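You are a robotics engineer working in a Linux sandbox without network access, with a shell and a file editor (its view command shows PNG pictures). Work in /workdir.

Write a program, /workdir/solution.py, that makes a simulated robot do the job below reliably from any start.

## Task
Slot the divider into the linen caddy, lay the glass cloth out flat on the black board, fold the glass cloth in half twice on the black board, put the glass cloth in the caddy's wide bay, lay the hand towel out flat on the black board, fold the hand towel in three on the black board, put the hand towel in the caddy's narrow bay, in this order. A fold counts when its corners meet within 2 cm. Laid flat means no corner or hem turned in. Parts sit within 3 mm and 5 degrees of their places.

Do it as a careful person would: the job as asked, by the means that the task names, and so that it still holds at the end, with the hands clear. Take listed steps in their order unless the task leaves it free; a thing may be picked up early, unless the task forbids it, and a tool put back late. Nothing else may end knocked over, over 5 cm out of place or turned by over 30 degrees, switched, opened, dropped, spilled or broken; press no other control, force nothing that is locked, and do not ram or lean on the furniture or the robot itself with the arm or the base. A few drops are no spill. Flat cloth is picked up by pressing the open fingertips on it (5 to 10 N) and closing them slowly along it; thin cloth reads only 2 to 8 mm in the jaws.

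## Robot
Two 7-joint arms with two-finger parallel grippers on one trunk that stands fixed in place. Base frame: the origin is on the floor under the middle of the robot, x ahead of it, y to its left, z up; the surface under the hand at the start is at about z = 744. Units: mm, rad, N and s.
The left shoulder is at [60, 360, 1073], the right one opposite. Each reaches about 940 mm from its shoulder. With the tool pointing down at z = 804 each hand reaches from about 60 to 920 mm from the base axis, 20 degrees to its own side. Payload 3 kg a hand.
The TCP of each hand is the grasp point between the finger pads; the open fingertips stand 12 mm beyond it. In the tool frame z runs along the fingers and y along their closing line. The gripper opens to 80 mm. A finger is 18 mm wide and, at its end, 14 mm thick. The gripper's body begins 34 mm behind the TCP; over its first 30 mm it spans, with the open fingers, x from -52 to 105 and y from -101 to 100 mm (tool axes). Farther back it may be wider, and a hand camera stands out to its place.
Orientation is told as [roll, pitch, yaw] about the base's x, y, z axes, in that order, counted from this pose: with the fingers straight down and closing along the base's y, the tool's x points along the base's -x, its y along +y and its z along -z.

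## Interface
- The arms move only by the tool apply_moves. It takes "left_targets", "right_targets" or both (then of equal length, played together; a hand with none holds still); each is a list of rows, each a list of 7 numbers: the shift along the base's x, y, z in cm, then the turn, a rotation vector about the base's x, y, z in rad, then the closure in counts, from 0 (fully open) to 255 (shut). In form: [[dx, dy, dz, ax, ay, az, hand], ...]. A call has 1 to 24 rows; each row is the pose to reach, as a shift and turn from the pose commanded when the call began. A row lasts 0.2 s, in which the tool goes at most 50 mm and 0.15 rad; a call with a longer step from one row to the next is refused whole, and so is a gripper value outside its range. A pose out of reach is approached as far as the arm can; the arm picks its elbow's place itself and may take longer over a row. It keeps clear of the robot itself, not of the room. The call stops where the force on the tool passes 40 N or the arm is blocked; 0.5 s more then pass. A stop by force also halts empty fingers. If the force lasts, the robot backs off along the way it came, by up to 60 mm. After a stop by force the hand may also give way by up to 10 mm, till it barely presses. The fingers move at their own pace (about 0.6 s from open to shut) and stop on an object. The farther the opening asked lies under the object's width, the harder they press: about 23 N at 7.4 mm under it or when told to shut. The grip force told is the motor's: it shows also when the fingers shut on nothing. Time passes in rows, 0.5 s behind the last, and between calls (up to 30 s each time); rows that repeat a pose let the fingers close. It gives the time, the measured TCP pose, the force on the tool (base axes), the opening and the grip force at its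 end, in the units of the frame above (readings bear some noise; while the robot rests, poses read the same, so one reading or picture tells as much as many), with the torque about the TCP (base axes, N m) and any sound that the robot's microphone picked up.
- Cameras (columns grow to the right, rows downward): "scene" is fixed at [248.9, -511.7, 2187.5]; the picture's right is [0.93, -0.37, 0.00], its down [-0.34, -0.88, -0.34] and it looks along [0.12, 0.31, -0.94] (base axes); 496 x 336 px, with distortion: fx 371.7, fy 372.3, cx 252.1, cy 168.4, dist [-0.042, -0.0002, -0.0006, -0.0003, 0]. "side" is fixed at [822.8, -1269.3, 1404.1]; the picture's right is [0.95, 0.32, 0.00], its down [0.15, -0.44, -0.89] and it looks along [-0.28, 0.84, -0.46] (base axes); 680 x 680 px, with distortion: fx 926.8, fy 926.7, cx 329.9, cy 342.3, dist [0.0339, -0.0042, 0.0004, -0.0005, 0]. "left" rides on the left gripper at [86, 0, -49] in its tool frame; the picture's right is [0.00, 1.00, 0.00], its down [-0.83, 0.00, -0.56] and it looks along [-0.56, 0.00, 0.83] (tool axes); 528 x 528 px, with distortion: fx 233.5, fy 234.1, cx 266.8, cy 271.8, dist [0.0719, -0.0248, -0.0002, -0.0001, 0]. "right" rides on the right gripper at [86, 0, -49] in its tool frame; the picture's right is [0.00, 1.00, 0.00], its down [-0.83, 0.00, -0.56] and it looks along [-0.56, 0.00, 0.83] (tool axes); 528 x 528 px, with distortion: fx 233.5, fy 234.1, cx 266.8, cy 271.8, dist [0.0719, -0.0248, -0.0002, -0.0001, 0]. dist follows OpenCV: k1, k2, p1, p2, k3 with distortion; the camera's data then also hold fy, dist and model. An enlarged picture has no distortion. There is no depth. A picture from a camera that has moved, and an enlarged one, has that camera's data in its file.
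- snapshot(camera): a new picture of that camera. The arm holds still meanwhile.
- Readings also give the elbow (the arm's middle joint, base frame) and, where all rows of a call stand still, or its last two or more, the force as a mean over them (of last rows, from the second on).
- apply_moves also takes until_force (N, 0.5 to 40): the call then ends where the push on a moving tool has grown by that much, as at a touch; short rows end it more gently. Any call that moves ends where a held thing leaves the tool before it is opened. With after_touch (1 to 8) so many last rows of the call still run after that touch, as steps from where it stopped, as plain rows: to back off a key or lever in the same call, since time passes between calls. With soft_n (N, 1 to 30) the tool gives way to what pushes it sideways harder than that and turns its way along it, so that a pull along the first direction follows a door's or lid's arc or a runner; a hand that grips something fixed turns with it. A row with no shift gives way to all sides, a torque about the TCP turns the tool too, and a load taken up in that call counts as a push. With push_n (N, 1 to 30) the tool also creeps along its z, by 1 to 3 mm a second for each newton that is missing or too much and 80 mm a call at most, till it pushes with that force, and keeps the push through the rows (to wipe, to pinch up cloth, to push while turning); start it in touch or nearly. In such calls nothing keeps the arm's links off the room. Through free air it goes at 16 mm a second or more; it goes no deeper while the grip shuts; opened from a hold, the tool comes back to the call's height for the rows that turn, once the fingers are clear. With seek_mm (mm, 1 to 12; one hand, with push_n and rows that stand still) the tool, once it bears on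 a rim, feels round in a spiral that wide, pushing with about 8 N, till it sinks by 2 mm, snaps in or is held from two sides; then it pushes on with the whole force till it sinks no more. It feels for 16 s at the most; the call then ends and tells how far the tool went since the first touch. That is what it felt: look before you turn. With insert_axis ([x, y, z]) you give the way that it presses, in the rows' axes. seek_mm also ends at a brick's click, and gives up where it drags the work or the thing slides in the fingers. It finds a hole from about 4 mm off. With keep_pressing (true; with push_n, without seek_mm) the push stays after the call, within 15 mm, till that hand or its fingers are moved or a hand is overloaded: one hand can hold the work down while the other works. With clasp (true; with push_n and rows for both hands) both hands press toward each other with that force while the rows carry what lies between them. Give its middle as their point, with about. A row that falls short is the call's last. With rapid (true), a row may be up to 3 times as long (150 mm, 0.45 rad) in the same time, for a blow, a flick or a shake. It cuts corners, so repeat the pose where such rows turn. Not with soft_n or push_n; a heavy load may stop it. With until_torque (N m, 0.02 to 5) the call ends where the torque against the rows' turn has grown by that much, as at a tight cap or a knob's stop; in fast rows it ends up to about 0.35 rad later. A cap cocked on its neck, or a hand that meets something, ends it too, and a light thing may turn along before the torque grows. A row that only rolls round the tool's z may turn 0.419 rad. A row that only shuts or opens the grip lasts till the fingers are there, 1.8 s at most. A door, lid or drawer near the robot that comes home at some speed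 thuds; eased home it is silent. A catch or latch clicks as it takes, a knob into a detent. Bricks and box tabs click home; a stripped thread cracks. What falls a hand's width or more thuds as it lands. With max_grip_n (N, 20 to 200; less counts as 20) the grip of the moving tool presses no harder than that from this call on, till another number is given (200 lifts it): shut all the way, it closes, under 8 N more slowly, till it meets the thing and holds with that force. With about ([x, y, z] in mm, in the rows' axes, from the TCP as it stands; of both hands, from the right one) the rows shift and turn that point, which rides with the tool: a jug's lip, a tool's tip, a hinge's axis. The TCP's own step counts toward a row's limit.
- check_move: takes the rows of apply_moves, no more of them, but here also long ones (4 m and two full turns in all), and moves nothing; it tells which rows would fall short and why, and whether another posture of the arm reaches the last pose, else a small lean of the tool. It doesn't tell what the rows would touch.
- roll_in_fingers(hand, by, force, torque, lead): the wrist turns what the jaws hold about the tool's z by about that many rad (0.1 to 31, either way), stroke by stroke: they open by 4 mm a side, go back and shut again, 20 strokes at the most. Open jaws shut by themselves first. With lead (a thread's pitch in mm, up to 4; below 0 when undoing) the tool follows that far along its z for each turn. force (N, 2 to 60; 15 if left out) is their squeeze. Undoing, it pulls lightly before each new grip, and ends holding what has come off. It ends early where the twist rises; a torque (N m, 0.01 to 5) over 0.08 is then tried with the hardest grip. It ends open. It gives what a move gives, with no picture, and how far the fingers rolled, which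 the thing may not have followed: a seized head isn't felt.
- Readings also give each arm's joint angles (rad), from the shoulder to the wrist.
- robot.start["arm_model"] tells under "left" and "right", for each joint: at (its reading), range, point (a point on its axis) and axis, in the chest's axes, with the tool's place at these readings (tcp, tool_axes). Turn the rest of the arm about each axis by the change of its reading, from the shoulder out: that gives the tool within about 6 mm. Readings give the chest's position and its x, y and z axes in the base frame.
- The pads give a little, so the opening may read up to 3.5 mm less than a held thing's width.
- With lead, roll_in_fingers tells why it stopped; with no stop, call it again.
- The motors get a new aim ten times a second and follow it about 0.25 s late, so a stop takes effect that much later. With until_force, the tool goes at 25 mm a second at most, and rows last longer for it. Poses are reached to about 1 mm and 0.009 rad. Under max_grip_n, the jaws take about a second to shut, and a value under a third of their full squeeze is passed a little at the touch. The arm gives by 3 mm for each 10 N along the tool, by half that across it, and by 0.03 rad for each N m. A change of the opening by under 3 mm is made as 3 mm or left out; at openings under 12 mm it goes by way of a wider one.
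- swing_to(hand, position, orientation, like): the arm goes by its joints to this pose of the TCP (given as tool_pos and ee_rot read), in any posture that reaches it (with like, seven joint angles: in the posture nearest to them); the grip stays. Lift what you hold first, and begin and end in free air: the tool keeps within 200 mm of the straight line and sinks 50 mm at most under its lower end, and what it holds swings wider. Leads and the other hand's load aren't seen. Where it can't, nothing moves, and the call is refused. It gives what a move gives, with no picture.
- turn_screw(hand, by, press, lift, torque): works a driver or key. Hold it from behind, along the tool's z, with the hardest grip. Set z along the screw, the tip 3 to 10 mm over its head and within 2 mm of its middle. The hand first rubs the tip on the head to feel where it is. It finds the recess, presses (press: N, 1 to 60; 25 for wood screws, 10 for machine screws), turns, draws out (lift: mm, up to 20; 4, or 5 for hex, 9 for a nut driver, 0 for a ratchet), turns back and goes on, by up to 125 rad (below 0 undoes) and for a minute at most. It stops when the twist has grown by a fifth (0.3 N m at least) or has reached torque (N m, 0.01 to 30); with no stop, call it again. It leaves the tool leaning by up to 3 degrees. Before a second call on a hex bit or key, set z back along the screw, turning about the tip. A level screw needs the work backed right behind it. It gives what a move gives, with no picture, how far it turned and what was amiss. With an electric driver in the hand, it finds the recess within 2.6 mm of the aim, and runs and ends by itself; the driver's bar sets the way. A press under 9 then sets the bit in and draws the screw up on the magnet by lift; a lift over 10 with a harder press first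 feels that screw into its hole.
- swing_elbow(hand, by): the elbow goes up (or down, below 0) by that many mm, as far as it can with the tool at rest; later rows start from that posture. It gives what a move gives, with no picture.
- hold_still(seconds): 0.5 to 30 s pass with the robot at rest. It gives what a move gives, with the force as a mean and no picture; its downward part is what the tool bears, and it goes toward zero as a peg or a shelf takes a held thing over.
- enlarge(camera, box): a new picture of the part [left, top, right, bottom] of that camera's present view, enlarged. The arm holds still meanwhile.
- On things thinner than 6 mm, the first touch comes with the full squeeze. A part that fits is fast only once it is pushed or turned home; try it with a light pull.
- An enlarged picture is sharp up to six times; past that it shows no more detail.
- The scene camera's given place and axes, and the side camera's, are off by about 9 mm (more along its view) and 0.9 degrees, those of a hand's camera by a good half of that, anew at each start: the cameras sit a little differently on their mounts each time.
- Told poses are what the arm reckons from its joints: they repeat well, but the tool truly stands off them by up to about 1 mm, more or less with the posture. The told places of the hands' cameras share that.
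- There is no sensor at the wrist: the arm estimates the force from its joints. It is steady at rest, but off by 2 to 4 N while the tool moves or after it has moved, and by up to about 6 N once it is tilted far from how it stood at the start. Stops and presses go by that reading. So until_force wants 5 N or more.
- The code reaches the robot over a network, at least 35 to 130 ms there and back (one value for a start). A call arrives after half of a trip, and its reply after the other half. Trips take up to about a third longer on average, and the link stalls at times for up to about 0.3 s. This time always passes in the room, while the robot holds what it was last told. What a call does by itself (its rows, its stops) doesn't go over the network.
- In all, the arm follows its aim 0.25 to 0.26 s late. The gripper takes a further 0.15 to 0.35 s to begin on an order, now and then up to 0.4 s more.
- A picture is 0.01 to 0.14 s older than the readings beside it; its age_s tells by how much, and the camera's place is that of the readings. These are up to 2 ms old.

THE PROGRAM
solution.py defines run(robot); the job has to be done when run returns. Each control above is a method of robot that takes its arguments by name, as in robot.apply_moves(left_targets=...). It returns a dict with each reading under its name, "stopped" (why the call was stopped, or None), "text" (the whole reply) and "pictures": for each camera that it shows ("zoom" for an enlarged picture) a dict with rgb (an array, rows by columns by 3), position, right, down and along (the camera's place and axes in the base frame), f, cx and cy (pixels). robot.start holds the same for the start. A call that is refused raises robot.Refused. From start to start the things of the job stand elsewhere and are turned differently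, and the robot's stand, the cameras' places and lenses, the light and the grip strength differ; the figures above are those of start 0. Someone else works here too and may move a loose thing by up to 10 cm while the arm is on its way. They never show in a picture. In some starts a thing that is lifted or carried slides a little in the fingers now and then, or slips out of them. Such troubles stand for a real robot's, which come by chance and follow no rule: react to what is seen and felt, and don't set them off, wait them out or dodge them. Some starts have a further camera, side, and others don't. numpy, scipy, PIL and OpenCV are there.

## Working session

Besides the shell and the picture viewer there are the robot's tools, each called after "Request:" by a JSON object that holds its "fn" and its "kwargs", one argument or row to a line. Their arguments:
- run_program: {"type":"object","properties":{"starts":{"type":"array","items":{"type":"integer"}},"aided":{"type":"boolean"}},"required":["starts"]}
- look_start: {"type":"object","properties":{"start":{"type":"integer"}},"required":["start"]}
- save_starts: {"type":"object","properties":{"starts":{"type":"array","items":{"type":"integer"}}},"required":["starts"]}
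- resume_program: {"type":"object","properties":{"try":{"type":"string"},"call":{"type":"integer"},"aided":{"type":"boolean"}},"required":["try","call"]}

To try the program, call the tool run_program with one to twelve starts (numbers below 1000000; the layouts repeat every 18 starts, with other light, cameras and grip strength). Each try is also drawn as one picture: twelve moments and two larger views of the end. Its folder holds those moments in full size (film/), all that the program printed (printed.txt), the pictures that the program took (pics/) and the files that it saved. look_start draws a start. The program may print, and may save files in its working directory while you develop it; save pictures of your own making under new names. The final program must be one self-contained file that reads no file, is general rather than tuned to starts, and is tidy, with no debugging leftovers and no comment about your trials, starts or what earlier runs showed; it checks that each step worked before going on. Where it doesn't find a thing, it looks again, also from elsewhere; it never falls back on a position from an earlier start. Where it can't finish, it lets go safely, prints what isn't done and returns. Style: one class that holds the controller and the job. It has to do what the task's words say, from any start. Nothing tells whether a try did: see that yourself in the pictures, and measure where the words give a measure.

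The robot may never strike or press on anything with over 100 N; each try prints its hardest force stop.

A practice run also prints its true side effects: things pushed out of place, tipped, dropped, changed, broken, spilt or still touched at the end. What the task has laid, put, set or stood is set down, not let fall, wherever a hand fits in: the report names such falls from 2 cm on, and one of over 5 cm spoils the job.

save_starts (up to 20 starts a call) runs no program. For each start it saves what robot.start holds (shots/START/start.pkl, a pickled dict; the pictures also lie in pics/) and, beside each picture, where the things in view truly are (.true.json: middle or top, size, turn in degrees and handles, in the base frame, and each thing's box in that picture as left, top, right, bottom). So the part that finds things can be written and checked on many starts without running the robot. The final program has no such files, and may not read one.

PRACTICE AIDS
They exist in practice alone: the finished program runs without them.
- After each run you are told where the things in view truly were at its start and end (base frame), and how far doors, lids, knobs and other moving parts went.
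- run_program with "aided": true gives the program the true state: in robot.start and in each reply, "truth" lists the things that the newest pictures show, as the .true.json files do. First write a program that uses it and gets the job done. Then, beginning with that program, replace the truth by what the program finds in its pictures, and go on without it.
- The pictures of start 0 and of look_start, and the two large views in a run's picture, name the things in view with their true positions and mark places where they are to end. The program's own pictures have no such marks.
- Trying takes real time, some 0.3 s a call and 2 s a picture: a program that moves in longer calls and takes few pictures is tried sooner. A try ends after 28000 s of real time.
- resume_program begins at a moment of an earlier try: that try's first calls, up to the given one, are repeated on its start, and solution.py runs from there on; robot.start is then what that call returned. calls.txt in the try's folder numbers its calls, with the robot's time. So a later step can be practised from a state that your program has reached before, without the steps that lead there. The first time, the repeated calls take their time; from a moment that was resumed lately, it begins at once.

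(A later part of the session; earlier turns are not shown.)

```bash
cd /workdir && cat src/b2_cloth.py src/c_motion.py
```

```text
def prism_mask(view, frame, low, high):
    """The pixels that a box with this footprint covers."""
    rim = np.vstack([points for _, _, points, _ in frame_sides(frame, 15.0, 0.0)])
    pixels = np.vstack([view.pixels(rim, z) for z in (low, high)])
    hull = cv2.convexHull(np.clip(pixels, -20000, 20000).round().astype(np.int32))
    return cv2.fillConvexPoly(np.zeros(view.size[::-1], np.uint8), hull, 1) > 0


def cloth_likeness(rgb, cloth):
    """For each pixel, above 0 where it has the cloth's colours; the table's green is taken to read 100."""
    red, green, blue = np.moveaxis(rgb, -1, 0)
    if cloth is HAND_TOWEL:
        return (blue - np.maximum(red, green)) / (blue + 12) - 0.2
    scarlet = (red - green - 2 * np.abs(green - blue)) / (red + 12)
    pale = np.minimum((red + green) / 200 - 0.92, 3 * (0.24 - np.ptp(rgb, axis=-1) / (rgb.max(axis=-1) + 1)))
    pale = np.minimum(pale, 3 * (0.12 - greenness(rgb)))
    return np.maximum(np.maximum(scarlet - 0.25, pale), np.minimum(red / 100 - 0.9, scarlet))


def cloth_shade(rgb, cloth):
    """A shade that drops sharply from the cloth to the board, in light and in shadow."""
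    if cloth is HAND_TOWEL:
        return 1.5 * cloth_likeness(rgb, cloth)
    return np.log(rgb[..., 0] + 8) + 1.5 * np.maximum(redness(rgb) - 0.1, 0)


def corner_seen(view, cloth, board, expected, ways):
    """How far a corner of the cloth lies from a point, in the two directions that lead out of the cloth; nan if unseen."""
    def outermost_edge(outward, along, lines):
        grid = expected[:2] + ticks[:, None, None] * outward + lines[:, None] * along
        colours = cv2.blur(view.colours(grid, expected[2]), (3, 2))
        seen = view.shows(grid, expected[2]) & (board.outside(grid) < 18)
        shade = cloth_shade(colours, cloth)
        drop = np.minimum(shade[2:-6], shade[:-8]) - np.maximum(shade[6:-2], shade[8:])
        edges = (drop > 0.17) & seen[:-8] & seen[8:] & ~is_green(colours[:-8])
        found = [ticks[np.flatnonzero(line)[-1] + 2] for line in edges.T if line.any()]
        return np.median(found) if len(found) > 5 else np.nan

    ticks = np.arange(-90.0, 91.0)
    ahead = outermost_edge(*ways, np.arange(-50.0, 0.0))
    return np.array([ahead, np.nan if np.isnan(ahead) else outermost_edge(*ways[::-1], ahead + np.arange(-20.0, -4.0))])


def trace_edge(view, start, end, z, slack):
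    """Follow the plainest edge that leads from within slack of one place to within slack of another.

    Returns its points, 3 mm apart, and for each whether an edge shows there.
    """
    along = unit(end - start)
    runs, offsets = np.arange(0, np.linalg.norm(end - start)), np.arange(-45.0, 46.0)
    grid = start + runs[:, None, None] * along + offsets[:, None] * normal_of(along)
    slope = np.abs(ndimage.gaussian_filter(np.log(view.colours(grid, z)[..., 2] + 8), (2.0, 1.0), order=(0, 1)))[::3]
    cost = -np.minimum(slope / 0.03, 1) - 0.3 * np.minimum(slope / 0.2, 1)
    cost[[0, -1]] += 1000 * (np.abs(offsets) > slack)
    total, steps = cost[0], []
    for row in cost[1:]:
        options = np.stack([np.r_[np.inf, total[:-1]] + 0.12, total, np.r_[total[1:], np.inf] + 0.12])
        steps.append(options.argmin(axis=0) - 1)
        total = options.min(axis=0) + row
    path = [int(np.argmin(total))]
    for step in steps[::-1]:
        path.append(path[-1] + step[path[-1]])
    cells = np.arange(len(path)), path[::-1]
    return grid[::3][cells], slope[cells] > 0.018


class Outline:
    """The outline of a lying cloth, anticlockwise in steps of 1 mm."""

    def __init__(self, view, points, whole):
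        area = cv2.contourArea(points.astype(np.float32), oriented=True)
        loop = np.vstack([points, points[:1]])[::1 if area > 0 else -1]
        run = np.concatenate([[0], np.cumsum(np.linalg.norm(np.diff(loop, axis=0), axis=1))])
        self.points = np.stack([np.interp(np.arange(0, run[-1]), run, loop[:, k]) for k in (0, 1)], -1)
        self.view, self.area, self.whole = view, abs(area), whole
        moments = cv2.moments(self.points.astype(np.float32))
        self.middle = np.array([moments["m10"], moments["m01"]]) / moments["m00"]

    @staticmethod
    def find(view, cloth, table, caddy):
        """The cloth's outline on the table, outside the caddy; None if the view doesn't show it."""
        likeness = cloth_likeness(cv2.GaussianBlur(view.rgb, (0, 0), 0.7), cloth)
        allowed = prism_mask(view, table._replace(size=table.size - 10), TABLE_Z, TABLE_Z)
        allowed &= ~prism_mask(view, caddy._replace(size=caddy.size + 6), TABLE_Z, RIM_Z)
        height, width = allowed.shape
        last_row = min(view.centre[1] + view.last_row * view.focal[1], height)
        allowed[int(last_row):] = False
        likeness = cv2.resize(np.where(allowed, likeness, -0.3).astype(np.float32), None, fx=2, fy=2)
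        mask = largest(opened(ndimage.binary_fill_holes(closed(opened(likeness > 0, 1), 3)), 2))
        if mask.sum() < 300:
            return None
        contour = max(cv2.findContours(mask.astype(np.uint8), cv2.RETR_EXTERNAL, cv2.CHAIN_APPROX_NONE)[0], key=len)
        pixels = ndimage.gaussian_filter1d(contour[:, 0] / 2 - 0.25, 1.5, axis=0, mode="wrap")
        whole = bool(np.all((pixels > 2) & (pixels < (width - 3, last_row - 3))))
        outline = Outline(view, view.on_level(pixels, BOARD_Z + cloth.layer), whole)
        return outline if outline.area > 5000 else None

    def edge(self, index, way, length):
        """The line that fits the outline on one side of a point: a point, its direction, the worst misfit."""
        part = self.points[(index + way * np.arange(length // 5, length)) % len(self.points)]
        middle = part.mean(axis=0)
        along = np.linalg.svd(part - middle, full_matrices=False)[2][0]
        along = along * np.sign(along @ (part[-1] - part[0]))
        return middle, along, float(np.abs((part - middle) @ normal_of(along)).max())

    def wedge(self, index, length):
        """The wedge of two lines at a point: its apex, directions, angle and how far the outline falls short of it."""
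        (first, one, rough_one), (second, two, rough_two) = self.edge(index, -1, length), self.edge(index, 1, length)
        angle = float(np.arccos(np.clip(one @ two, -1, 1)))
        if not 0.7 < angle < 2.3:
            return self.points[index], (one, two), angle, np.inf
        apex = first + one * np.linalg.solve(np.array([one, -two]).T, second - first)[0]
        return apex, (one, two), angle, max(np.linalg.norm(self.points - apex, axis=1).min(), 1.5 * rough_one, 1.5 * rough_two)

    def tips(self):
        """The outline's points; an open corner is sharp and square, between straight hems."""
        def bend(span):
            back, ahead = self.points - np.roll(self.points, span, 0), np.roll(self.points, -span, 0) - self.points
            return wrap(np.arctan2(*ahead.T[::-1]) - np.arctan2(*back.T[::-1]))

        sharp = bend(6) + bend(14) + bend(30)
        tips = []
        for index in np.flatnonzero((sharp == ndimage.maximum_filter1d(sharp, 51, mode="wrap")) & (sharp > 1.8)):
            apex, edges, angle, blunt = self.wedge(index, 28)
            wide = [unit(self.points[(index + way * 50) % len(self.points)] - self.points[index]) for way in (-1, 1)]
            spread = float(np.arccos(np.clip(wide[0] @ wide[1], -1, 1)))
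            square = float(np.exp(-((angle - np.pi / 2) / 0.3) ** 2 - ((spread - np.pi / 2) / 0.3) ** 2
                                  - (max(blunt - 1.8, 0) / 1.5) ** 2))
            tips.append(Tip(apex, edges, spread, square) if square > 0.4 else Tip(self.points[index], wide, spread, square))
        return tips

    def span(self, xy, way, reach=60):
        """From where to where the cloth extends along a line through a point in it, over a finger's width."""
        offsets = self.points - xy
        along = (offsets @ way)[(np.abs(offsets @ normal_of(way)) < 10) & (np.abs(offsets @ way) < reach)]
        if (along < 0).sum() < 16 or (along > 0).sum() < 16:
            return -reach, reach
        return along.min(), along.max()

    def corners(self, yaw):
        """The four corners of a roughly oblong cloth, in the order of a Frame's, and how blunt the worst is."""
        frame = Frame.around(self.points, yaw)
        corners, worst = [], 0.0
        for way in Frame(np.zeros(2), frame.yaw, np.ones(2)).corners():
            index = int(np.argmax(self.points @ way))
            apex = self.wedge(index, 55)[0]
            blunt = np.linalg.norm(self.points - apex, axis=1).min()
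            corners.append(apex if blunt < 25 else self.points[index])
            worst = max(worst, blunt)
        return np.array(corners), float(worst)

    def strays(self, corners):
        """How far the outline strays from the straight lines between corners."""
        ring = corners.astype(np.float32)
        return max(abs(cv2.pointPolygonTest(ring, (float(x), float(y)), True)) for x, y in self.points[::4])


def side_lengths(corners):
    return np.linalg.norm(np.roll(corners, -1, axis=0) - corners, axis=1)

class LinenJob:
    """The controller and the job."""

    def __init__(self, robot):
        self.robot = robot
        self.state = robot.start
        chest = np.array(robot.start["chest position"])
        self.shoulder = {h: chest + robot.start["arm_model"][h]["point"][0] for h in HANDS}
        self.opening = {h: 80.0 for h in HANDS}
        self.sunk = {h: 0.0 for h in HANDS}
        self.mount = {h: np.zeros(6) for h in HANDS}
        self.tint = {}
        self.table = self.board = self.caddy = self.slot = self.heap = None

    # ------------------------------------------------------------------ arm geometry

    def tcp(self, hand):
        return np.array(self.state[hand + "_tool_pos"], float)

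    def axes(self, hand):
        return Rotation.from_euler("xyz", self.state[hand + "_ee_rot"]).as_matrix() @ TOOL_DOWN

    def width(self, hand):
        return float(self.state[hand + "_width"])

    def force(self, hand):
        return np.array(self.state[hand + "_force"], float)

    def bearing(self, hand, at):
        return angle_of(np.asarray(at)[:2] - self.shoulder[hand][:2])

    def pose(self, hand):
        """The present pose, with the yaw counted within the wrist's range."""
        at, axes = self.tcp(hand), self.axes(hand)
        cross = np.cross(-UP, axes[:, 2])
        lean = unit(cross) * np.arctan2(np.linalg.norm(cross), -axes[2, 2])
        yaw = angle_of((turn(-lean) @ axes @ TOOL_DOWN)[:, 0])
        middle = self.bearing(hand, at) + SIDE[hand] * np.mean(YAW_RANGE)
        return Pose(at, middle + wrap(yaw - middle), self.opening[hand], lean)

    def yaws(self, hand, at, yaw, period=np.pi):
        """Those of the equivalent yaws that the wrist can take at a place."""
        bearing = self.bearing(hand, at)
        options = bearing + wrap(yaw - bearing, period) + period * np.arange(-2, 3)
        return [y for y in options if YAW_RANGE[0] <= SIDE[hand] * (y - bearing) <= YAW_RANGE[1]]

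    def needed_lean(self, hand, at):
        """The least outward lean of the fingers with which a place is reached; None if there is none."""
        offset = np.asarray(at) - self.shoulder[hand]
        tilt = np.linspace(-0.7, 1.3, 401)
        out = np.hypot(*offset[:2]) - HAND_LENGTH * np.sin(tilt) - WRIST_OFFSET * np.cos(tilt)
        up = offset[2] + HAND_LENGTH * np.cos(tilt) - WRIST_OFFSET * np.sin(tilt)
        span = np.hypot(out, up)
        fits = tilt[(span <= WRIST_FAR) & (span >= WRIST_NEAR) & (out >= WRIST_OUT)]
        return float(fits[np.argmin(np.abs(fits))]) if len(fits) else None

    def lean_for(self, hand, at):
        tilt = self.needed_lean(hand, at)
        if tilt is None:
            raise Trouble("a place is out of the %s hand's reach" % hand)
        return lean_toward(heading(self.bearing(hand, at)) * tilt)

    def wrist(self, hand, at, along):
        """Where the wrist is, from the shoulder, with the TCP at a place and the fingers along a direction."""
        offset = at - HAND_LENGTH * along - self.shoulder[hand]
        return offset - WRIST_OFFSET * unit(offset - (offset @ along) * along)

    def reaches(self, hand, pose):
        wrist = self.wrist(hand, pose.at, tool_axes(pose.yaw, pose.lean)[:, 2])
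        twist = SIDE[hand] * (pose.yaw - self.bearing(hand, pose.at))
        return (WRIST_NEAR <= np.linalg.norm(wrist) <= WRIST_FAR and np.hypot(*wrist[:2]) >= WRIST_OUT
                and YAW_RANGE[0] <= twist <= YAW_RANGE[1])

    def clears(self, pose):
        """Whether gripper and camera keep off the table and the caddy in a pose."""
        under = pose.at + UNDERSIDE @ tool_axes(pose.yaw, pose.lean).T
        return bool(np.all(under[:, 2] > np.where(self.caddy.outside(under) < 6, RIM_Z + 1.5, BOARD_Z + 9)))

    def fitted(self, hand, point, yaw, lean, axis):
        """The pose with the fingertips at a point that leans about an axis no further than it must; or None."""
        for tilt in np.outer(np.arange(33) * 0.04, (1, -1)).ravel()[1:]:
            leaning = lean + tilt * axis
            pose = Pose(point - FINGERTIP * tool_axes(yaw, leaning)[:, 2], yaw, None, leaning)
            if self.reaches(hand, pose) and self.clears(pose):
                return pose
        return None

    def stance(self, points, yaws, dips=None, lean=0.0):
        """Poses that bring the fingertips of one hand or both to points; None if there are none.

        Hands that come close lean apart. With dips, a hand leans by these along its closing line and by no more.
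        """
        for splay in np.arange(5) * 0.08:
            poses = {}
            for hand, point in points.items():
                wish = lean + lean_toward(splay * unit(points.get(OTHER[hand], point) - point))
                axis = lean_toward(heading(yaws[hand] if dips else self.bearing(hand, point)))
                poses[hand] = self.fitted(hand, point, yaws[hand], (wish @ axis) * axis + dips[hand] if dips else wish, axis)
                if poses[hand] is None:
                    return None
            if len(poses) == 1 or self.arm_gap(poses) > ARM_GAP:
                return poses
        return None

    def arm_spheres(self, hand, pose):
        """Spheres (x, y, z, radius) that cover forearm, wrist, gripper and camera in a pose."""
        lean = self.lean_for(hand, pose.at) if pose.lean is None else pose.lean
        axes, shoulder = tool_axes(pose.yaw, lean), self.shoulder[hand]
        wrist = self.wrist(hand, pose.at, axes[:, 2])
        span, ahead = np.linalg.norm(wrist), unit(wrist)
        foot = (UPPER_ARM ** 2 - FOREARM ** 2 + span ** 2) / (2 * span)
        elbow = foot * ahead + np.sqrt(max(UPPER_ARM ** 2 - foot ** 2, 0)) * unit(UP - ahead[2] * ahead)
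        plate = at_height(unit(normal_of(ahead)), 0.0)
        links = [[*(shoulder + wrist + t * (elbow - wrist) + aside * plate), radius]
                 for t, aside, radius in ((0, 0, 58), (0, 80, 50), (0.17, 75, 48), (0.35, 55, 48), (0.45, 0, 60),
                                          (0.63, 0, 65), (0.8, 0, 80), (1, 0, 100))]
        return np.vstack([links, np.c_[pose.at + HAND_SPHERES[:, :3] @ axes.T, HAND_SPHERES[:, 3]]])

    def arm_gap(self, poses):
        """The clearance between the two arms in these poses."""
        a, b = (self.arm_spheres(hand, poses[hand]) for hand in HANDS)
        return float((np.linalg.norm(a[:, None, :3] - b[None, :, :3], axis=2) - a[:, None, 3] - b[None, :, 3]).min())

    # ------------------------------------------------------------------ moving

    def apply(self, rows, **options):
        """Play rows of (TCP, tool axes, opening) for one hand or both."""
        for hand, poses in rows.items():
            axes = self.axes(hand)
            origin = self.tcp(hand) + self.sunk[hand] * axes[:, 2]
            options[hand + "_targets"] = [
                [*((at - origin) / 10).tolist(), *turn_between(axes, aim).tolist(), int(round(255 * (1 - gap / 80)))]
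                for at, aim, gap in poses]
        self.state = self.robot.apply_moves(**options)
        for hand, poses in rows.items():
            self.opening[hand] = poses[-1][2]
            self.sunk[hand] = 0.0 if self.state["stopped"] else GIVE * options.get("push_n", 0.0)
        return self.state["stopped"]

    def leg(self, hand, start, end, count):
        """Rows that lead from one pose to the next."""
        rest = start.lean - self.lean_for(hand, start.at) if end.lean is None else None
        rows = []
        for t in np.arange(count + 1) / count:
            at = start.at + t * (end.at - start.at)
            if end.lean is None:
                lean = self.lean_for(hand, at) + (1 - t) * rest
            else:
                lean = start.lean + t * (end.lean - start.lean)
            rows.append((at, tool_axes(start.yaw + t * (end.yaw - start.yaw), lean), end.opening))
        return rows, end._replace(lean=lean)

    def move(self, stages, pace=44.0, **options):
        """Lead hands through stages of {hand: pose}, at so many mm a row. Returns why it stopped, if it did."""
        rapid = pace > 46
        turn_pace = 0.36 if rapid else 0.135
        now = {hand: self.pose(hand) for hand in stages[0]}
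        rows = {hand: [] for hand in now}
        for stage in stages:
            goals = {hand: Pose(now[hand].at if goal.at is None else np.asarray(goal.at, float),
                                now[hand].yaw if goal.yaw is None else goal.yaw,
                                now[hand].opening if goal.opening is None else goal.opening, goal.lean)
                     for hand, goal in stage.items()}
            count = max(1, *(int(np.ceil(np.linalg.norm(goals[h].at - now[h].at) / pace)) for h in now))
            while True:
                legs = {hand: self.leg(hand, now[hand], goals[hand], count) for hand in now}
                widest = max(np.linalg.norm(turn_between(a[1], b[1]))
                             for part, _ in legs.values() for a, b in zip(part, part[1:]))
                if widest <= turn_pace:
                    break
                count = max(count + 1, int(count * widest / turn_pace))
            for hand, (part, now[hand]) in legs.items():
                rows[hand] += part[1:]
        if rapid:
            options["rapid"] = True
        for first in range(0, len(rows[next(iter(now))]), 24):
            part = {hand: rows[hand][first:first + 24] for hand in now}
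            stopped = self.apply(part, **options)
            if stopped:
                return stopped
            if any(np.linalg.norm(self.tcp(hand) - part[hand][-1][0]) > 12 for hand in now):
                return "fell short"
        return None

    def go(self, stages, pace=44.0):
        """A move that has to arrive."""
        stopped = self.move(stages, pace)
        if stopped:
            raise Trouble("a move ended early: %s" % stopped)

    def grip(self, hands, openings, **options):
        """Work the fingers where the hands stand."""
        return self.apply({hand: [(self.tcp(hand) + self.sunk[hand] * self.axes(hand)[:, 2], self.axes(hand), gap)
                                  for gap in openings] for hand in hands}, **options)

    def rest_pose(self, hand):
        at = at_height(self.shoulder[hand][:2] + 400 * heading(0.75 * SIDE[hand]), 1080)
        return Pose(at, 0.0, 80.0, np.zeros(3))

    def camera_pose(self, hand, eye, yaw, tilt):
        """The pose that puts a hand's camera at a place, the fingers tilted back under it by an angle."""
        lean = lean_toward(-heading(yaw) * tilt)
        return Pose(eye - tool_axes(yaw, lean) @ CAMERA_MOUNT, yaw, 80.0, lean)

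    def route_gap(self, stages):
        """The least clearance between the arms on the way through pairs of poses."""
        return min(self.arm_gap({h: Pose(*(p + t * (q - p) for p, q in zip(a[h], b[h]))) for h in HANDS})
                   for a, b in zip(stages, stages[1:]) for t in np.linspace(0, 1, 10))

    def travel(self, goals):
        """Take empty hands to poses by way of free air; a hand without one is parked. Returns why it stopped, if it did."""
        def shifted(poses, apart):
            across = at_height(unit((poses["left"].at - poses["right"].at)[:2]), 0.0)
            moved = {}
            for hand, pose in poses.items():
                pose = pose._replace(at=at_height(pose.at, max(pose.at[2], TRAVEL_Z)))
                aside = pose._replace(at=pose.at + SIDE[hand] * apart * across)
                moved[hand] = aside if self.reaches(hand, aside) else pose
            return moved

        def parked(hand, pose):
            rest = self.rest_pose(hand)
            return rest._replace(yaw=self.bearing(hand, rest.at) + pose.yaw - self.bearing(hand, pose.at))

        goals = {hand: goals.get(hand) or self.rest_pose(hand) for hand in HANDS}
        now = {hand: self.pose(hand) for hand in HANDS}
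        first, last, out, back = shifted(now, 0), shifted(goals, 0), shifted(now, 90), shifted(goals, 90)
        detours = [[], [back], [out], [out, back]] + [[{**first, h: back[h]}, back] for h in HANDS]
        detours.append([out] + [{h: parked(h, poses[h]) for h in HANDS} for poses in (now, goals)] + [back])
        wanted = min(50, self.arm_gap(first) - 3, self.arm_gap(last) - 3)
        detour = next((d for d in detours if self.route_gap([first, *d, last]) > wanted), detours[-1])
        stages = [first] * int(min(p.at[2] for p in now.values()) < TRAVEL_Z - 30) + detour + [last]
        stages += [goals] * int(min(p.at[2] for p in goals.values()) < TRAVEL_Z)
        return self.move(stages, 100.0)

    def untwist(self):
        """Bring back up an elbow that has swung aside, as the clearance between the arms counts on that."""
        for hand in HANDS:
            pose, angles = self.pose(hand), self.state[hand + "_joint angles"]
            ahead = unit(self.wrist(hand, pose.at, self.axes(hand)[:, 2])[:2])
            elbow = self.state[hand + "_elbow"] - self.shoulder[hand]
            if abs(elbow[:2] @ normal_of(ahead)) > 110 or abs(angles[2]) > 1.0:
                base = -SIDE[hand] * angle_of(ahead)
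                like = [base, np.arctan2(elbow[:2] @ ahead, elbow[2]) - 0.255, 0.0, angles[3], 0.0, angles[5],
                        base + SIDE[hand] * pose.yaw]
                self.log("untwist", hand, elbow[:2] @ normal_of(ahead), angles)
                try:
                    self.state = self.robot.swing_to(hand=hand, position=pose.at.tolist(), like=[float(a) for a in like],
                                                     orientation=list(self.state[hand + "_ee_rot"]))
                except self.robot.Refused:
                    continue
                self.log("untwisted", self.state[hand + "_joint angles"])
```

```bash
cd /workdir && cat src/d_look.py src/e_pinch.py src/dev.py
```

```text
    # ------------------------------------------------------------------ looking

    def picture(self, camera):
        """A new view, its colours scaled so that the board is neutral and the table's green reads 100."""
        view = View(self.robot.snapshot(camera=camera)["pictures"][camera], self.mount.get(camera), self.tint.get(camera, 1.0))
        if self.tint:
            rgb = view.rgb
            top = is_green(cv2.blur(rgb, (5, 5))) & prism_mask(view, self.table, TABLE_Z, TABLE_Z)
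            if top.sum() > 200:
                view.gain = view.gain * 100 / np.percentile(rgb[top][:, 1], 60)
        return view

    def enlarged(self, camera, view, points, z, margin):
        """A closer view of the part of a view that holds these points."""
        pixels = np.vstack([view.pixels(points + margin * heading(a), z) for a in np.arange(8) * np.pi / 4])
        box = np.concatenate([np.clip(pixels.min(axis=0), 0, view.size), np.clip(pixels.max(axis=0), 0, view.size)])
        reply = self.robot.enlarge(camera=camera, box=[int(v) for v in box])
        return View(reply["pictures"]["zoom"], self.mount.get(camera), view.gain)

    def view_pose(self, hand, target, height, twists=(0.0, 0.5, -0.5)):
        """A pose from which a hand's camera looks down on a place, and how far it has to stand off."""
        bearing = self.bearing(hand, target)
        for back in (0, -40, 40, -80, 80, -120, 120, -160, 160, 200, 240, 280, 320, 360, 400, 450, 500, 600):
            for tilt in (0.35, 0.2, 0.05):
                for yaw in bearing - SIDE[hand] * np.array(twists):
                    eye = target - heading(yaw) * height * np.tan(0.37 - tilt) - heading(bearing) * back
                    aside = back * np.cos(yaw - bearing) / height
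                    pose = self.camera_pose(hand, at_height(eye, BOARD_Z + height), yaw, tilt - 0.8 * np.arctan(aside))
                    if self.reaches(hand, pose):
                        return pose, float(np.linalg.norm(eye - target))
        raise Trouble("no view of a place from the %s hand" % hand)

    def look(self, hand, target, height, twists=(0.0, 0.5, -0.5)):
        self.travel({hand: self.view_pose(hand, target, height, twists)[0]})
        return self.picture(hand)

    def overview(self):
        self.travel({})
        return self.picture("scene")

    def find_workplace(self):
        """Find table, board and caddy, and true up the hand cameras on the board's edges."""
        scene = self.overview()
        self.table, rough, self.caddy = survey(scene)
        for hand, place in (("right", (550, -350)), ("right", (550, -650)), ("left", (550, 100))):
            if rough is None or self.caddy is None:
                table, board, caddy = survey(self.look(hand, np.array(place), 560))
                self.table, rough, self.caddy = self.table or table, rough or board, self.caddy or caddy
        if rough is None or self.caddy is None:
            raise Trouble("the board or the caddy isn't seen")
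        shots = [(hand, self.robot.start["pictures"][hand]) for hand in HANDS]
        for hand, offset, height, twist in (("left", (0, 0), 430, 0.0), ("left", (-170, 170), 230, 1.2),
                                            ("left", (60, 190), 260, -1.0), ("right", (0, 0), 430, 0.0),
                                            ("right", (-170, 130), 220, 1.4), ("right", (170, -170), 220, 2.4),
                                            ("right", (170, -170), 220, -1.2)):
            shots.append((hand, self.look(hand, rough.world(offset), height, (twist,)).picture))
        self.tint = {hand: tint_of([View(p, self.mount[hand]) for h, p in shots if h == hand], rough) for hand in HANDS}
        self.tint["scene"] = tint_of([scene], rough)
        self.board, self.mount, misfit = calibrate(shots, rough, self.mount, self.tint)
        self.log("calibrated", self.board, misfit, self.tint)
        if misfit > 1:
            raise Trouble("the board's edges aren't seen clearly")
        shift = self.board.corners()[2] - rough.corners()[2]
        self.table = self.table._replace(middle=self.table.middle + shift, yaw=self.board.yaw)
        self.caddy = self.squared(self.caddy._replace(middle=self.caddy.middle + shift))

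    @staticmethod
    def squared(caddy):
        """A rough footprint of the caddy with its true size, the first side along the slot."""
        return caddy.facing(caddy.yaw + np.pi / 2 * np.argmin(caddy.size))._replace(size=CADDY_SIZE)

    def level(self, xy, margin=0.0):
        """The height of what lies under the highest of some points."""
        return BOARD_Z if np.min(self.board.outside(xy)) < margin else TABLE_Z

    def hand_for(self, xy):
        return min(HANDS, key=lambda hand: np.linalg.norm(xy - self.shoulder[hand][:2]))

    def above(self, hand, frame, z, yaw=None):
        """The pose over a thing's middle with the jaws across its first side, as near to a yaw as can be."""
        yaw = self.bearing(hand, frame.middle) - 0.5 * SIDE[hand] if yaw is None else yaw
        at = at_height(frame.middle, z)
        return Pose(at, min(self.yaws(hand, at, frame.yaw), key=lambda y: abs(y - yaw)), 80.0, self.lean_for(hand, at))

    def look_along(self, hand, frame):
        """A view from over a thing's first axis that shows both its ends."""
        pose = self.above(hand, frame, RIM_Z + 270)
        at = pose.at - at_height(50 * heading(pose.yaw), 0.0)
        self.travel({hand: pose._replace(at=at, lean=self.lean_for(hand, at))})
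        return self.picture(hand)

    def find_caddy(self):
        """Measure the caddy from straight above; returns the view."""
        for attempt in range(5):
            view = self.look_along(self.hand_for(self.caddy.middle), self.caddy)
            caddy, support = fit_box(view, self.caddy, (110.0, 40.0, 10.0, 4.0), CADDY_LOOKS)
            self.log("caddy", caddy, support.tolist())
            moved = np.linalg.norm(caddy.middle - self.caddy.middle)
            if support.max(axis=1).min() >= 10:
                self.caddy = caddy
                if moved < 25 and (support.min() >= 6 or attempt > 1):
                    return view
            else:
                self.caddy = self.squared(survey(self.overview())[2] or self.caddy)
        raise Trouble("the caddy isn't seen clearly")

    def find_cloth(self, cloth, near=None, height=470.0):
        """The cloth's outline, seen from above by a hand; it is sought near a place first, then everywhere."""
        places = [near, None] + [self.table.world((x, y)) for y in (450, 0, -450) for x in (-120, 120)]
        for place in places[near is None:]:
            if place is None:
                rough = Outline.find(self.overview(), cloth, self.table, self.caddy)
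                if rough is None:
                    continue
                place = rough.middle
            for rise in (0.0, 50.0, 90.0):
                hand = min(HANDS, key=lambda h: self.view_pose(h, place, height + rise)[1]
                           + 0.05 * np.linalg.norm(place - self.shoulder[h][:2]))
                view = self.look(hand, place, height + rise)
                outline = Outline.find(view, cloth, self.table, self.caddy)
                other = Outline.find(view, HAND_TOWEL, self.table, self.caddy) if cloth is GLASS_CLOTH else None
                if other and (other.whole or self.heap is None):
                    self.heap = Frame.around(other.points)
                if outline is None:
                    break
                place = Frame.around(outline.points).middle
                if outline.whole:
                    close = self.enlarged(hand, view, outline.points, BOARD_Z, 25.0)
                    self.untwist()
                    return Outline.find(close, cloth, self.table, self.caddy) or outline
        raise Trouble("the %s isn't seen" % cloth.name)

    # ------------------------------------------------------------------ pinching cloth

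    def surface(self, nip):
        """The height of what lies under the higher of the two fingers."""
        return self.level(nip.fingers(), 9.0)

    def nips(self, cloth, outline, tip, toward=None):
        """The ways to pinch a tip of the cloth; toward is where the other hand will hold it."""
        inward = unit(tip.edges[0] + tip.edges[1])
        nips = []
        if tip.square > 0.4:
            for along, across in (tip.edges, tip.edges[::-1]):
                nips.append(Nip.at_edge(tip.at + HEM_INSET * along, across, cloth.bite, cloth.layer)._replace(cost=tip.misses))
        for skew in (0.0, 0.4, -0.4, 0.8, -0.8):
            closing = heading(angle_of(inward) + np.pi / 2 + skew)
            cost = 0.5 * abs(skew) + 1.3 * (tip.square > 0.4)
            for depth in (32.0, 24.0):
                low, high = outline.span(tip.at + depth * inward, closing)
                if high - low < 68:
                    at = tip.at + depth * inward + (low + high) / 2 * closing
                    nips.append(Nip(at, closing, min(high - low + 24, 80.0), 0.0, cost + 0.5 * tip.misses))
                    break
            if high - low > 50:
                nips.append(Nip(tip.at + 36 * inward, closing, 54.0, 0.0, cost + 0.3))
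        for nip in nips:
            crowded = self.heap is not None and self.heap.outside(nip.fingers()).min() < 8
            yield nip._replace(cost=nip.cost + 2.0 * crowded + (0.0 if toward is None else 0.9 * abs(nip.closing @ toward) ** 2))

    def pinch_stances(self, nips, thickness):
        """Every set of poses in which the hands can make these nips, each with how awkward it is."""
        points = {h: at_height(nip.at, self.surface(nip) + thickness) for h, nip in nips.items()}
        dips = {h: lean_toward(nip.dip * nip.closing) for h, nip in nips.items()}
        for yaws in product(*(self.yaws(h, nip.at, angle_of(nip.closing) - np.pi / 2) for h, nip in nips.items())):
            poses = self.stance(points, dict(zip(nips, yaws)), dips)
            if poses:
                yield sum(nips[h].cost + 2 * np.linalg.norm(poses[h].lean - dips[h]) for h in nips), poses

    def holds(self, hand):
        return self.opening[hand] == 0 and self.width(hand) > 0.45

    @staticmethod
    def over(nips, poses, height):
        """The poses with the open fingertips a height over their nips."""
        return {h: p._replace(at=p.at + (height + 9 * np.linalg.norm(p.lean)) * UP, opening=nips[h].opening)
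                for h, p in poses.items()}

    def pinch(self, nips, poses, slack, lift):
        """Press the open fingertips down, from slack mm over the poses on, close them along the cloth and lift.

        Returns whether every hand holds; if not, all have let go again.
        """
        self.move([self.over(nips, poses, slack + 12), self.over(nips, poses, slack)], 30.0)
        self.apply({h: [(self.tcp(h), self.axes(h), gap) for gap in [nips[h].opening] * int(3 + slack / 3) + [0.0, 0.0]]
                    for h in poses}, push_n=PINCH_PUSH)
        if max(map(self.width, poses)) > 25:
            self.grip(poses, [0.0])
        self.log("pinched", [(h, nips[h].dip > 0, fingertips(self.pose(h))[2] - self.surface(nips[h]), self.width(h), self.state[h + "_finger_force"], self.force(h)[2]) for h in poses])
        self.move([self.shifted(poses, lift)])
        self.log("lifted", [self.width(h) for h in poses])
        if all(map(self.holds, poses)):
            return True
        if any(map(self.holds, poses)):
            self.move([{h: self.pose(h)._replace(at=poses[h].at + at_height(-8 * nips[h].closing * (nips[h].dip > 0), 6))
                        for h in poses}])
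        self.let_go(poses)
        return False

    def shifted(self, hands, shift):
        """The stage in which hands have moved on by a shift without turning."""
        return {h: self.pose(h)._replace(at=self.tcp(h) + shift) for h in hands}

    def let_go(self, hands, away=(0.0, 0.0), opening=60.0):
        """Open the fingers and draw them off the cloth; a leaning hand rises as they part."""
        rise = max(abs(self.axes(h)[2, 1]) for h in hands) * opening / 2
        if rise > 3:
            self.grip(hands, [max(map(self.width, hands)) + 14])
            self.move([self.shifted(hands, at_height(0.5 * np.asarray(away), rise))])
        self.grip(hands, [opening])
        self.move([self.shifted(hands, at_height(away, height)) for height in (28, 110)])

    def lay_hem(self, hands, way):
        """Let go of a hem that stands upright on its foot under the hands, and tip it over forward."""
        def stages(*steps):
            return [self.stance({h: fingertips(pose) + at_height(ahead * way, up) for h, pose in start.items()},
                                {h: pose.yaw for h, pose in start.items()}) or self.shifted(hands, 0.0) for ahead, up in steps]

        start = {h: self.pose(h) for h in hands}
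        self.move(stages((12, -4)), 12.0)
        self.dbg("tilted")
        self.grip(hands, [18.0])
        self.dbg("opened")
        self.move(stages((24, -9), (33, -13)), 14.0)
        self.dbg("stroked")
        self.move([self.shifted(hands, height * UP) for height in (28, 110)])

import time, pickle, traceback, json
SX=[565.0,598.6,427.3,406.1,672.8,473.4,507.5,462.2,483.9,519.6,600.4,652.7,624.2,567.9,403.9,617.8,408.6,547.0]
np.set_printoptions(precision=1,suppress=True,linewidth=200)
class Spy:
    def __init__(s,robot):
        s.r=robot;s.start=robot.start;s.Refused=robot.Refused;s.truth={};s.n=0;s.t0=time.time();s.t=robot.start.get('time_s',0);s.f=open('log.txt','w');s.g=open('texts.txt','w');s.last=robot.start;s.note(robot.start)
    def note(s,o):
        for x in o.get('truth') or []: s.truth[x['name']]=x
        if 'time_s' in o: s.t=o['time_s'];s.last=o
    def log(s,*a): print('[%d %.0f|%.0f]'%(s.n,s.t,time.time()-s.t0),*a,file=s.f,flush=True)
    def __getattr__(s,name):
        def call(**kw):
            o=getattr(s.r,name)(**kw);s.n+=1;s.note(o)
            print('#',s.n,name,{k:(v if 'targets' not in k else (len(v),np.round(v[-1],2).tolist())) for k,v in kw.items()},'\n',o['text'],file=s.g,flush=True)
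            for n in('glass cloth','hand towel'):
                if n in s.truth: print('T',n,s.truth[n]['own_corners'],file=s.g,flush=True)
            if o.get('stopped'): s.log('STOPPED',o['stopped'])
            for c,p in (o.get('pictures') or {}).items():
                q=dict(p);q['rgb']=cv2.imencode('.png',p['rgb'][:,:,::-1])[1]
                pickle.dump(dict(pic=q,cam=kw.get('camera'),truth=s.truth,state={k:v for k,v in s.last.items() if k not in('pictures','truth','text','arm_model')},extra=s.extra()),open('p%04d.pkl'%s.n,'wb'))
            return o
        return call
class Dev(LinenJob):
    def __init__(s,robot):
        spy=Spy(robot);spy.extra=lambda:{k:(tuple(v) if isinstance(v,tuple) else v) for k,v in vars(s).items() if k in('mount','board','caddy','table','slot','tint','heap')}
        if 'arm_model' not in robot.start:
            spy.start=dict(robot.hold_still(seconds=.5));spy.note(spy.start);spy.start['arm_model']={h:{'point':[[60,360*SIDE[h],0]]} for h in HANDS}
        super().__init__(spy);s.log=spy.log;s.T=spy.truth
        s.k=int(np.argmin(np.abs(np.array(SX)-spy.start['left_tool_pos'][0])))
    fine=False;tries=7;cur='glass cloth';sidepics=()
    def dbg(s,tag,**kw):
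        if tag in('tilted','opened','stroked'):
            if not s.fine:return
            s.robot.snapshot(camera='left')
        t=s.T.get(s.cur)
        s.log('DBG',tag,{k:(round(v,2) if isinstance(v,float) else v) for k,v in kw.items() if k not in('outline','tips','nips','cloth','corners')},*( (np.array(t['own_corners']).astype(int).tolist(),t['lies_open']) if t else ()))
        pickle.dump(dict(tag=tag,n=s.robot.n,truth=t,**kw),open('d%04d_%s.pkl'%(s.robot.n,tag.replace(' ','_')),'wb'))
        if tag in s.sidepics:
            hs=[h for h in HANDS if s.opening[h]==0] or HANDS;c=np.mean([s.tcp(h) for h in hs],0)
            s.zoom(c-[0,0,(c[2]-BOARD_Z)/4],max(130,.6*(c[2]-BOARD_Z),np.linalg.norm(s.tcp(hs[0])-c)+50))
    def restore(s):
        for k,v in CTX.items():
            if isinstance(v,tuple): v=Frame(np.array(v[0]),v[1],np.array(v[2]))
            elif isinstance(v,dict): v={a:np.array(b) for a,b in v.items()}
            setattr(s,k,v)
        s.tint=s.tint or {c:np.ones(3) for c in('left','right','scene')};s.slot=s.slot or 23.
        for h in HANDS:
            s.opening[h]=0. if s.width(h)<16 else s.width(h)
    def zoom(s,at,r=110,cam='side'):
        try:
            if not hasattr(s,'sv'): s.sv=View(s.robot.snapshot(camera=cam)['pictures'][cam])
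            s.enlarged(cam,s.sv,np.array([at[:2],at[:2]]),np.array([at[2]-r*.6,at[2]+r*.3]),r)
        except Exception: pass
    def jaws(s,hs=HANDS,r=95):
        for h in hs: s.robot.enlarge(camera=h,box=[264-r,375-r,264+r,375+r])
    def own(s,n): return np.array(s.T[n]['own_corners'])
def run(robot):
    j=Exp(robot)
    try: j.main()
    except Exception: j.log('EXC',traceback.format_exc())
    j.log('END')
def _see(s,tag,pic=True):
    if not pic: s.robot.snapshot(camera='scene')
    else:
        hs=s.watch;c=np.mean([s.tcp(h) for h in hs],0);s.zoom(at_height(c,min(c[2],790)),70 if len(hs)==1 else np.linalg.norm(s.tcp(hs[0])-c)+30)
    s.dbg('see',what=tag,at=[fingertips(s.pose(h)).round() for h in HANDS])
Dev.see=_see;Dev.watch=HANDS
```

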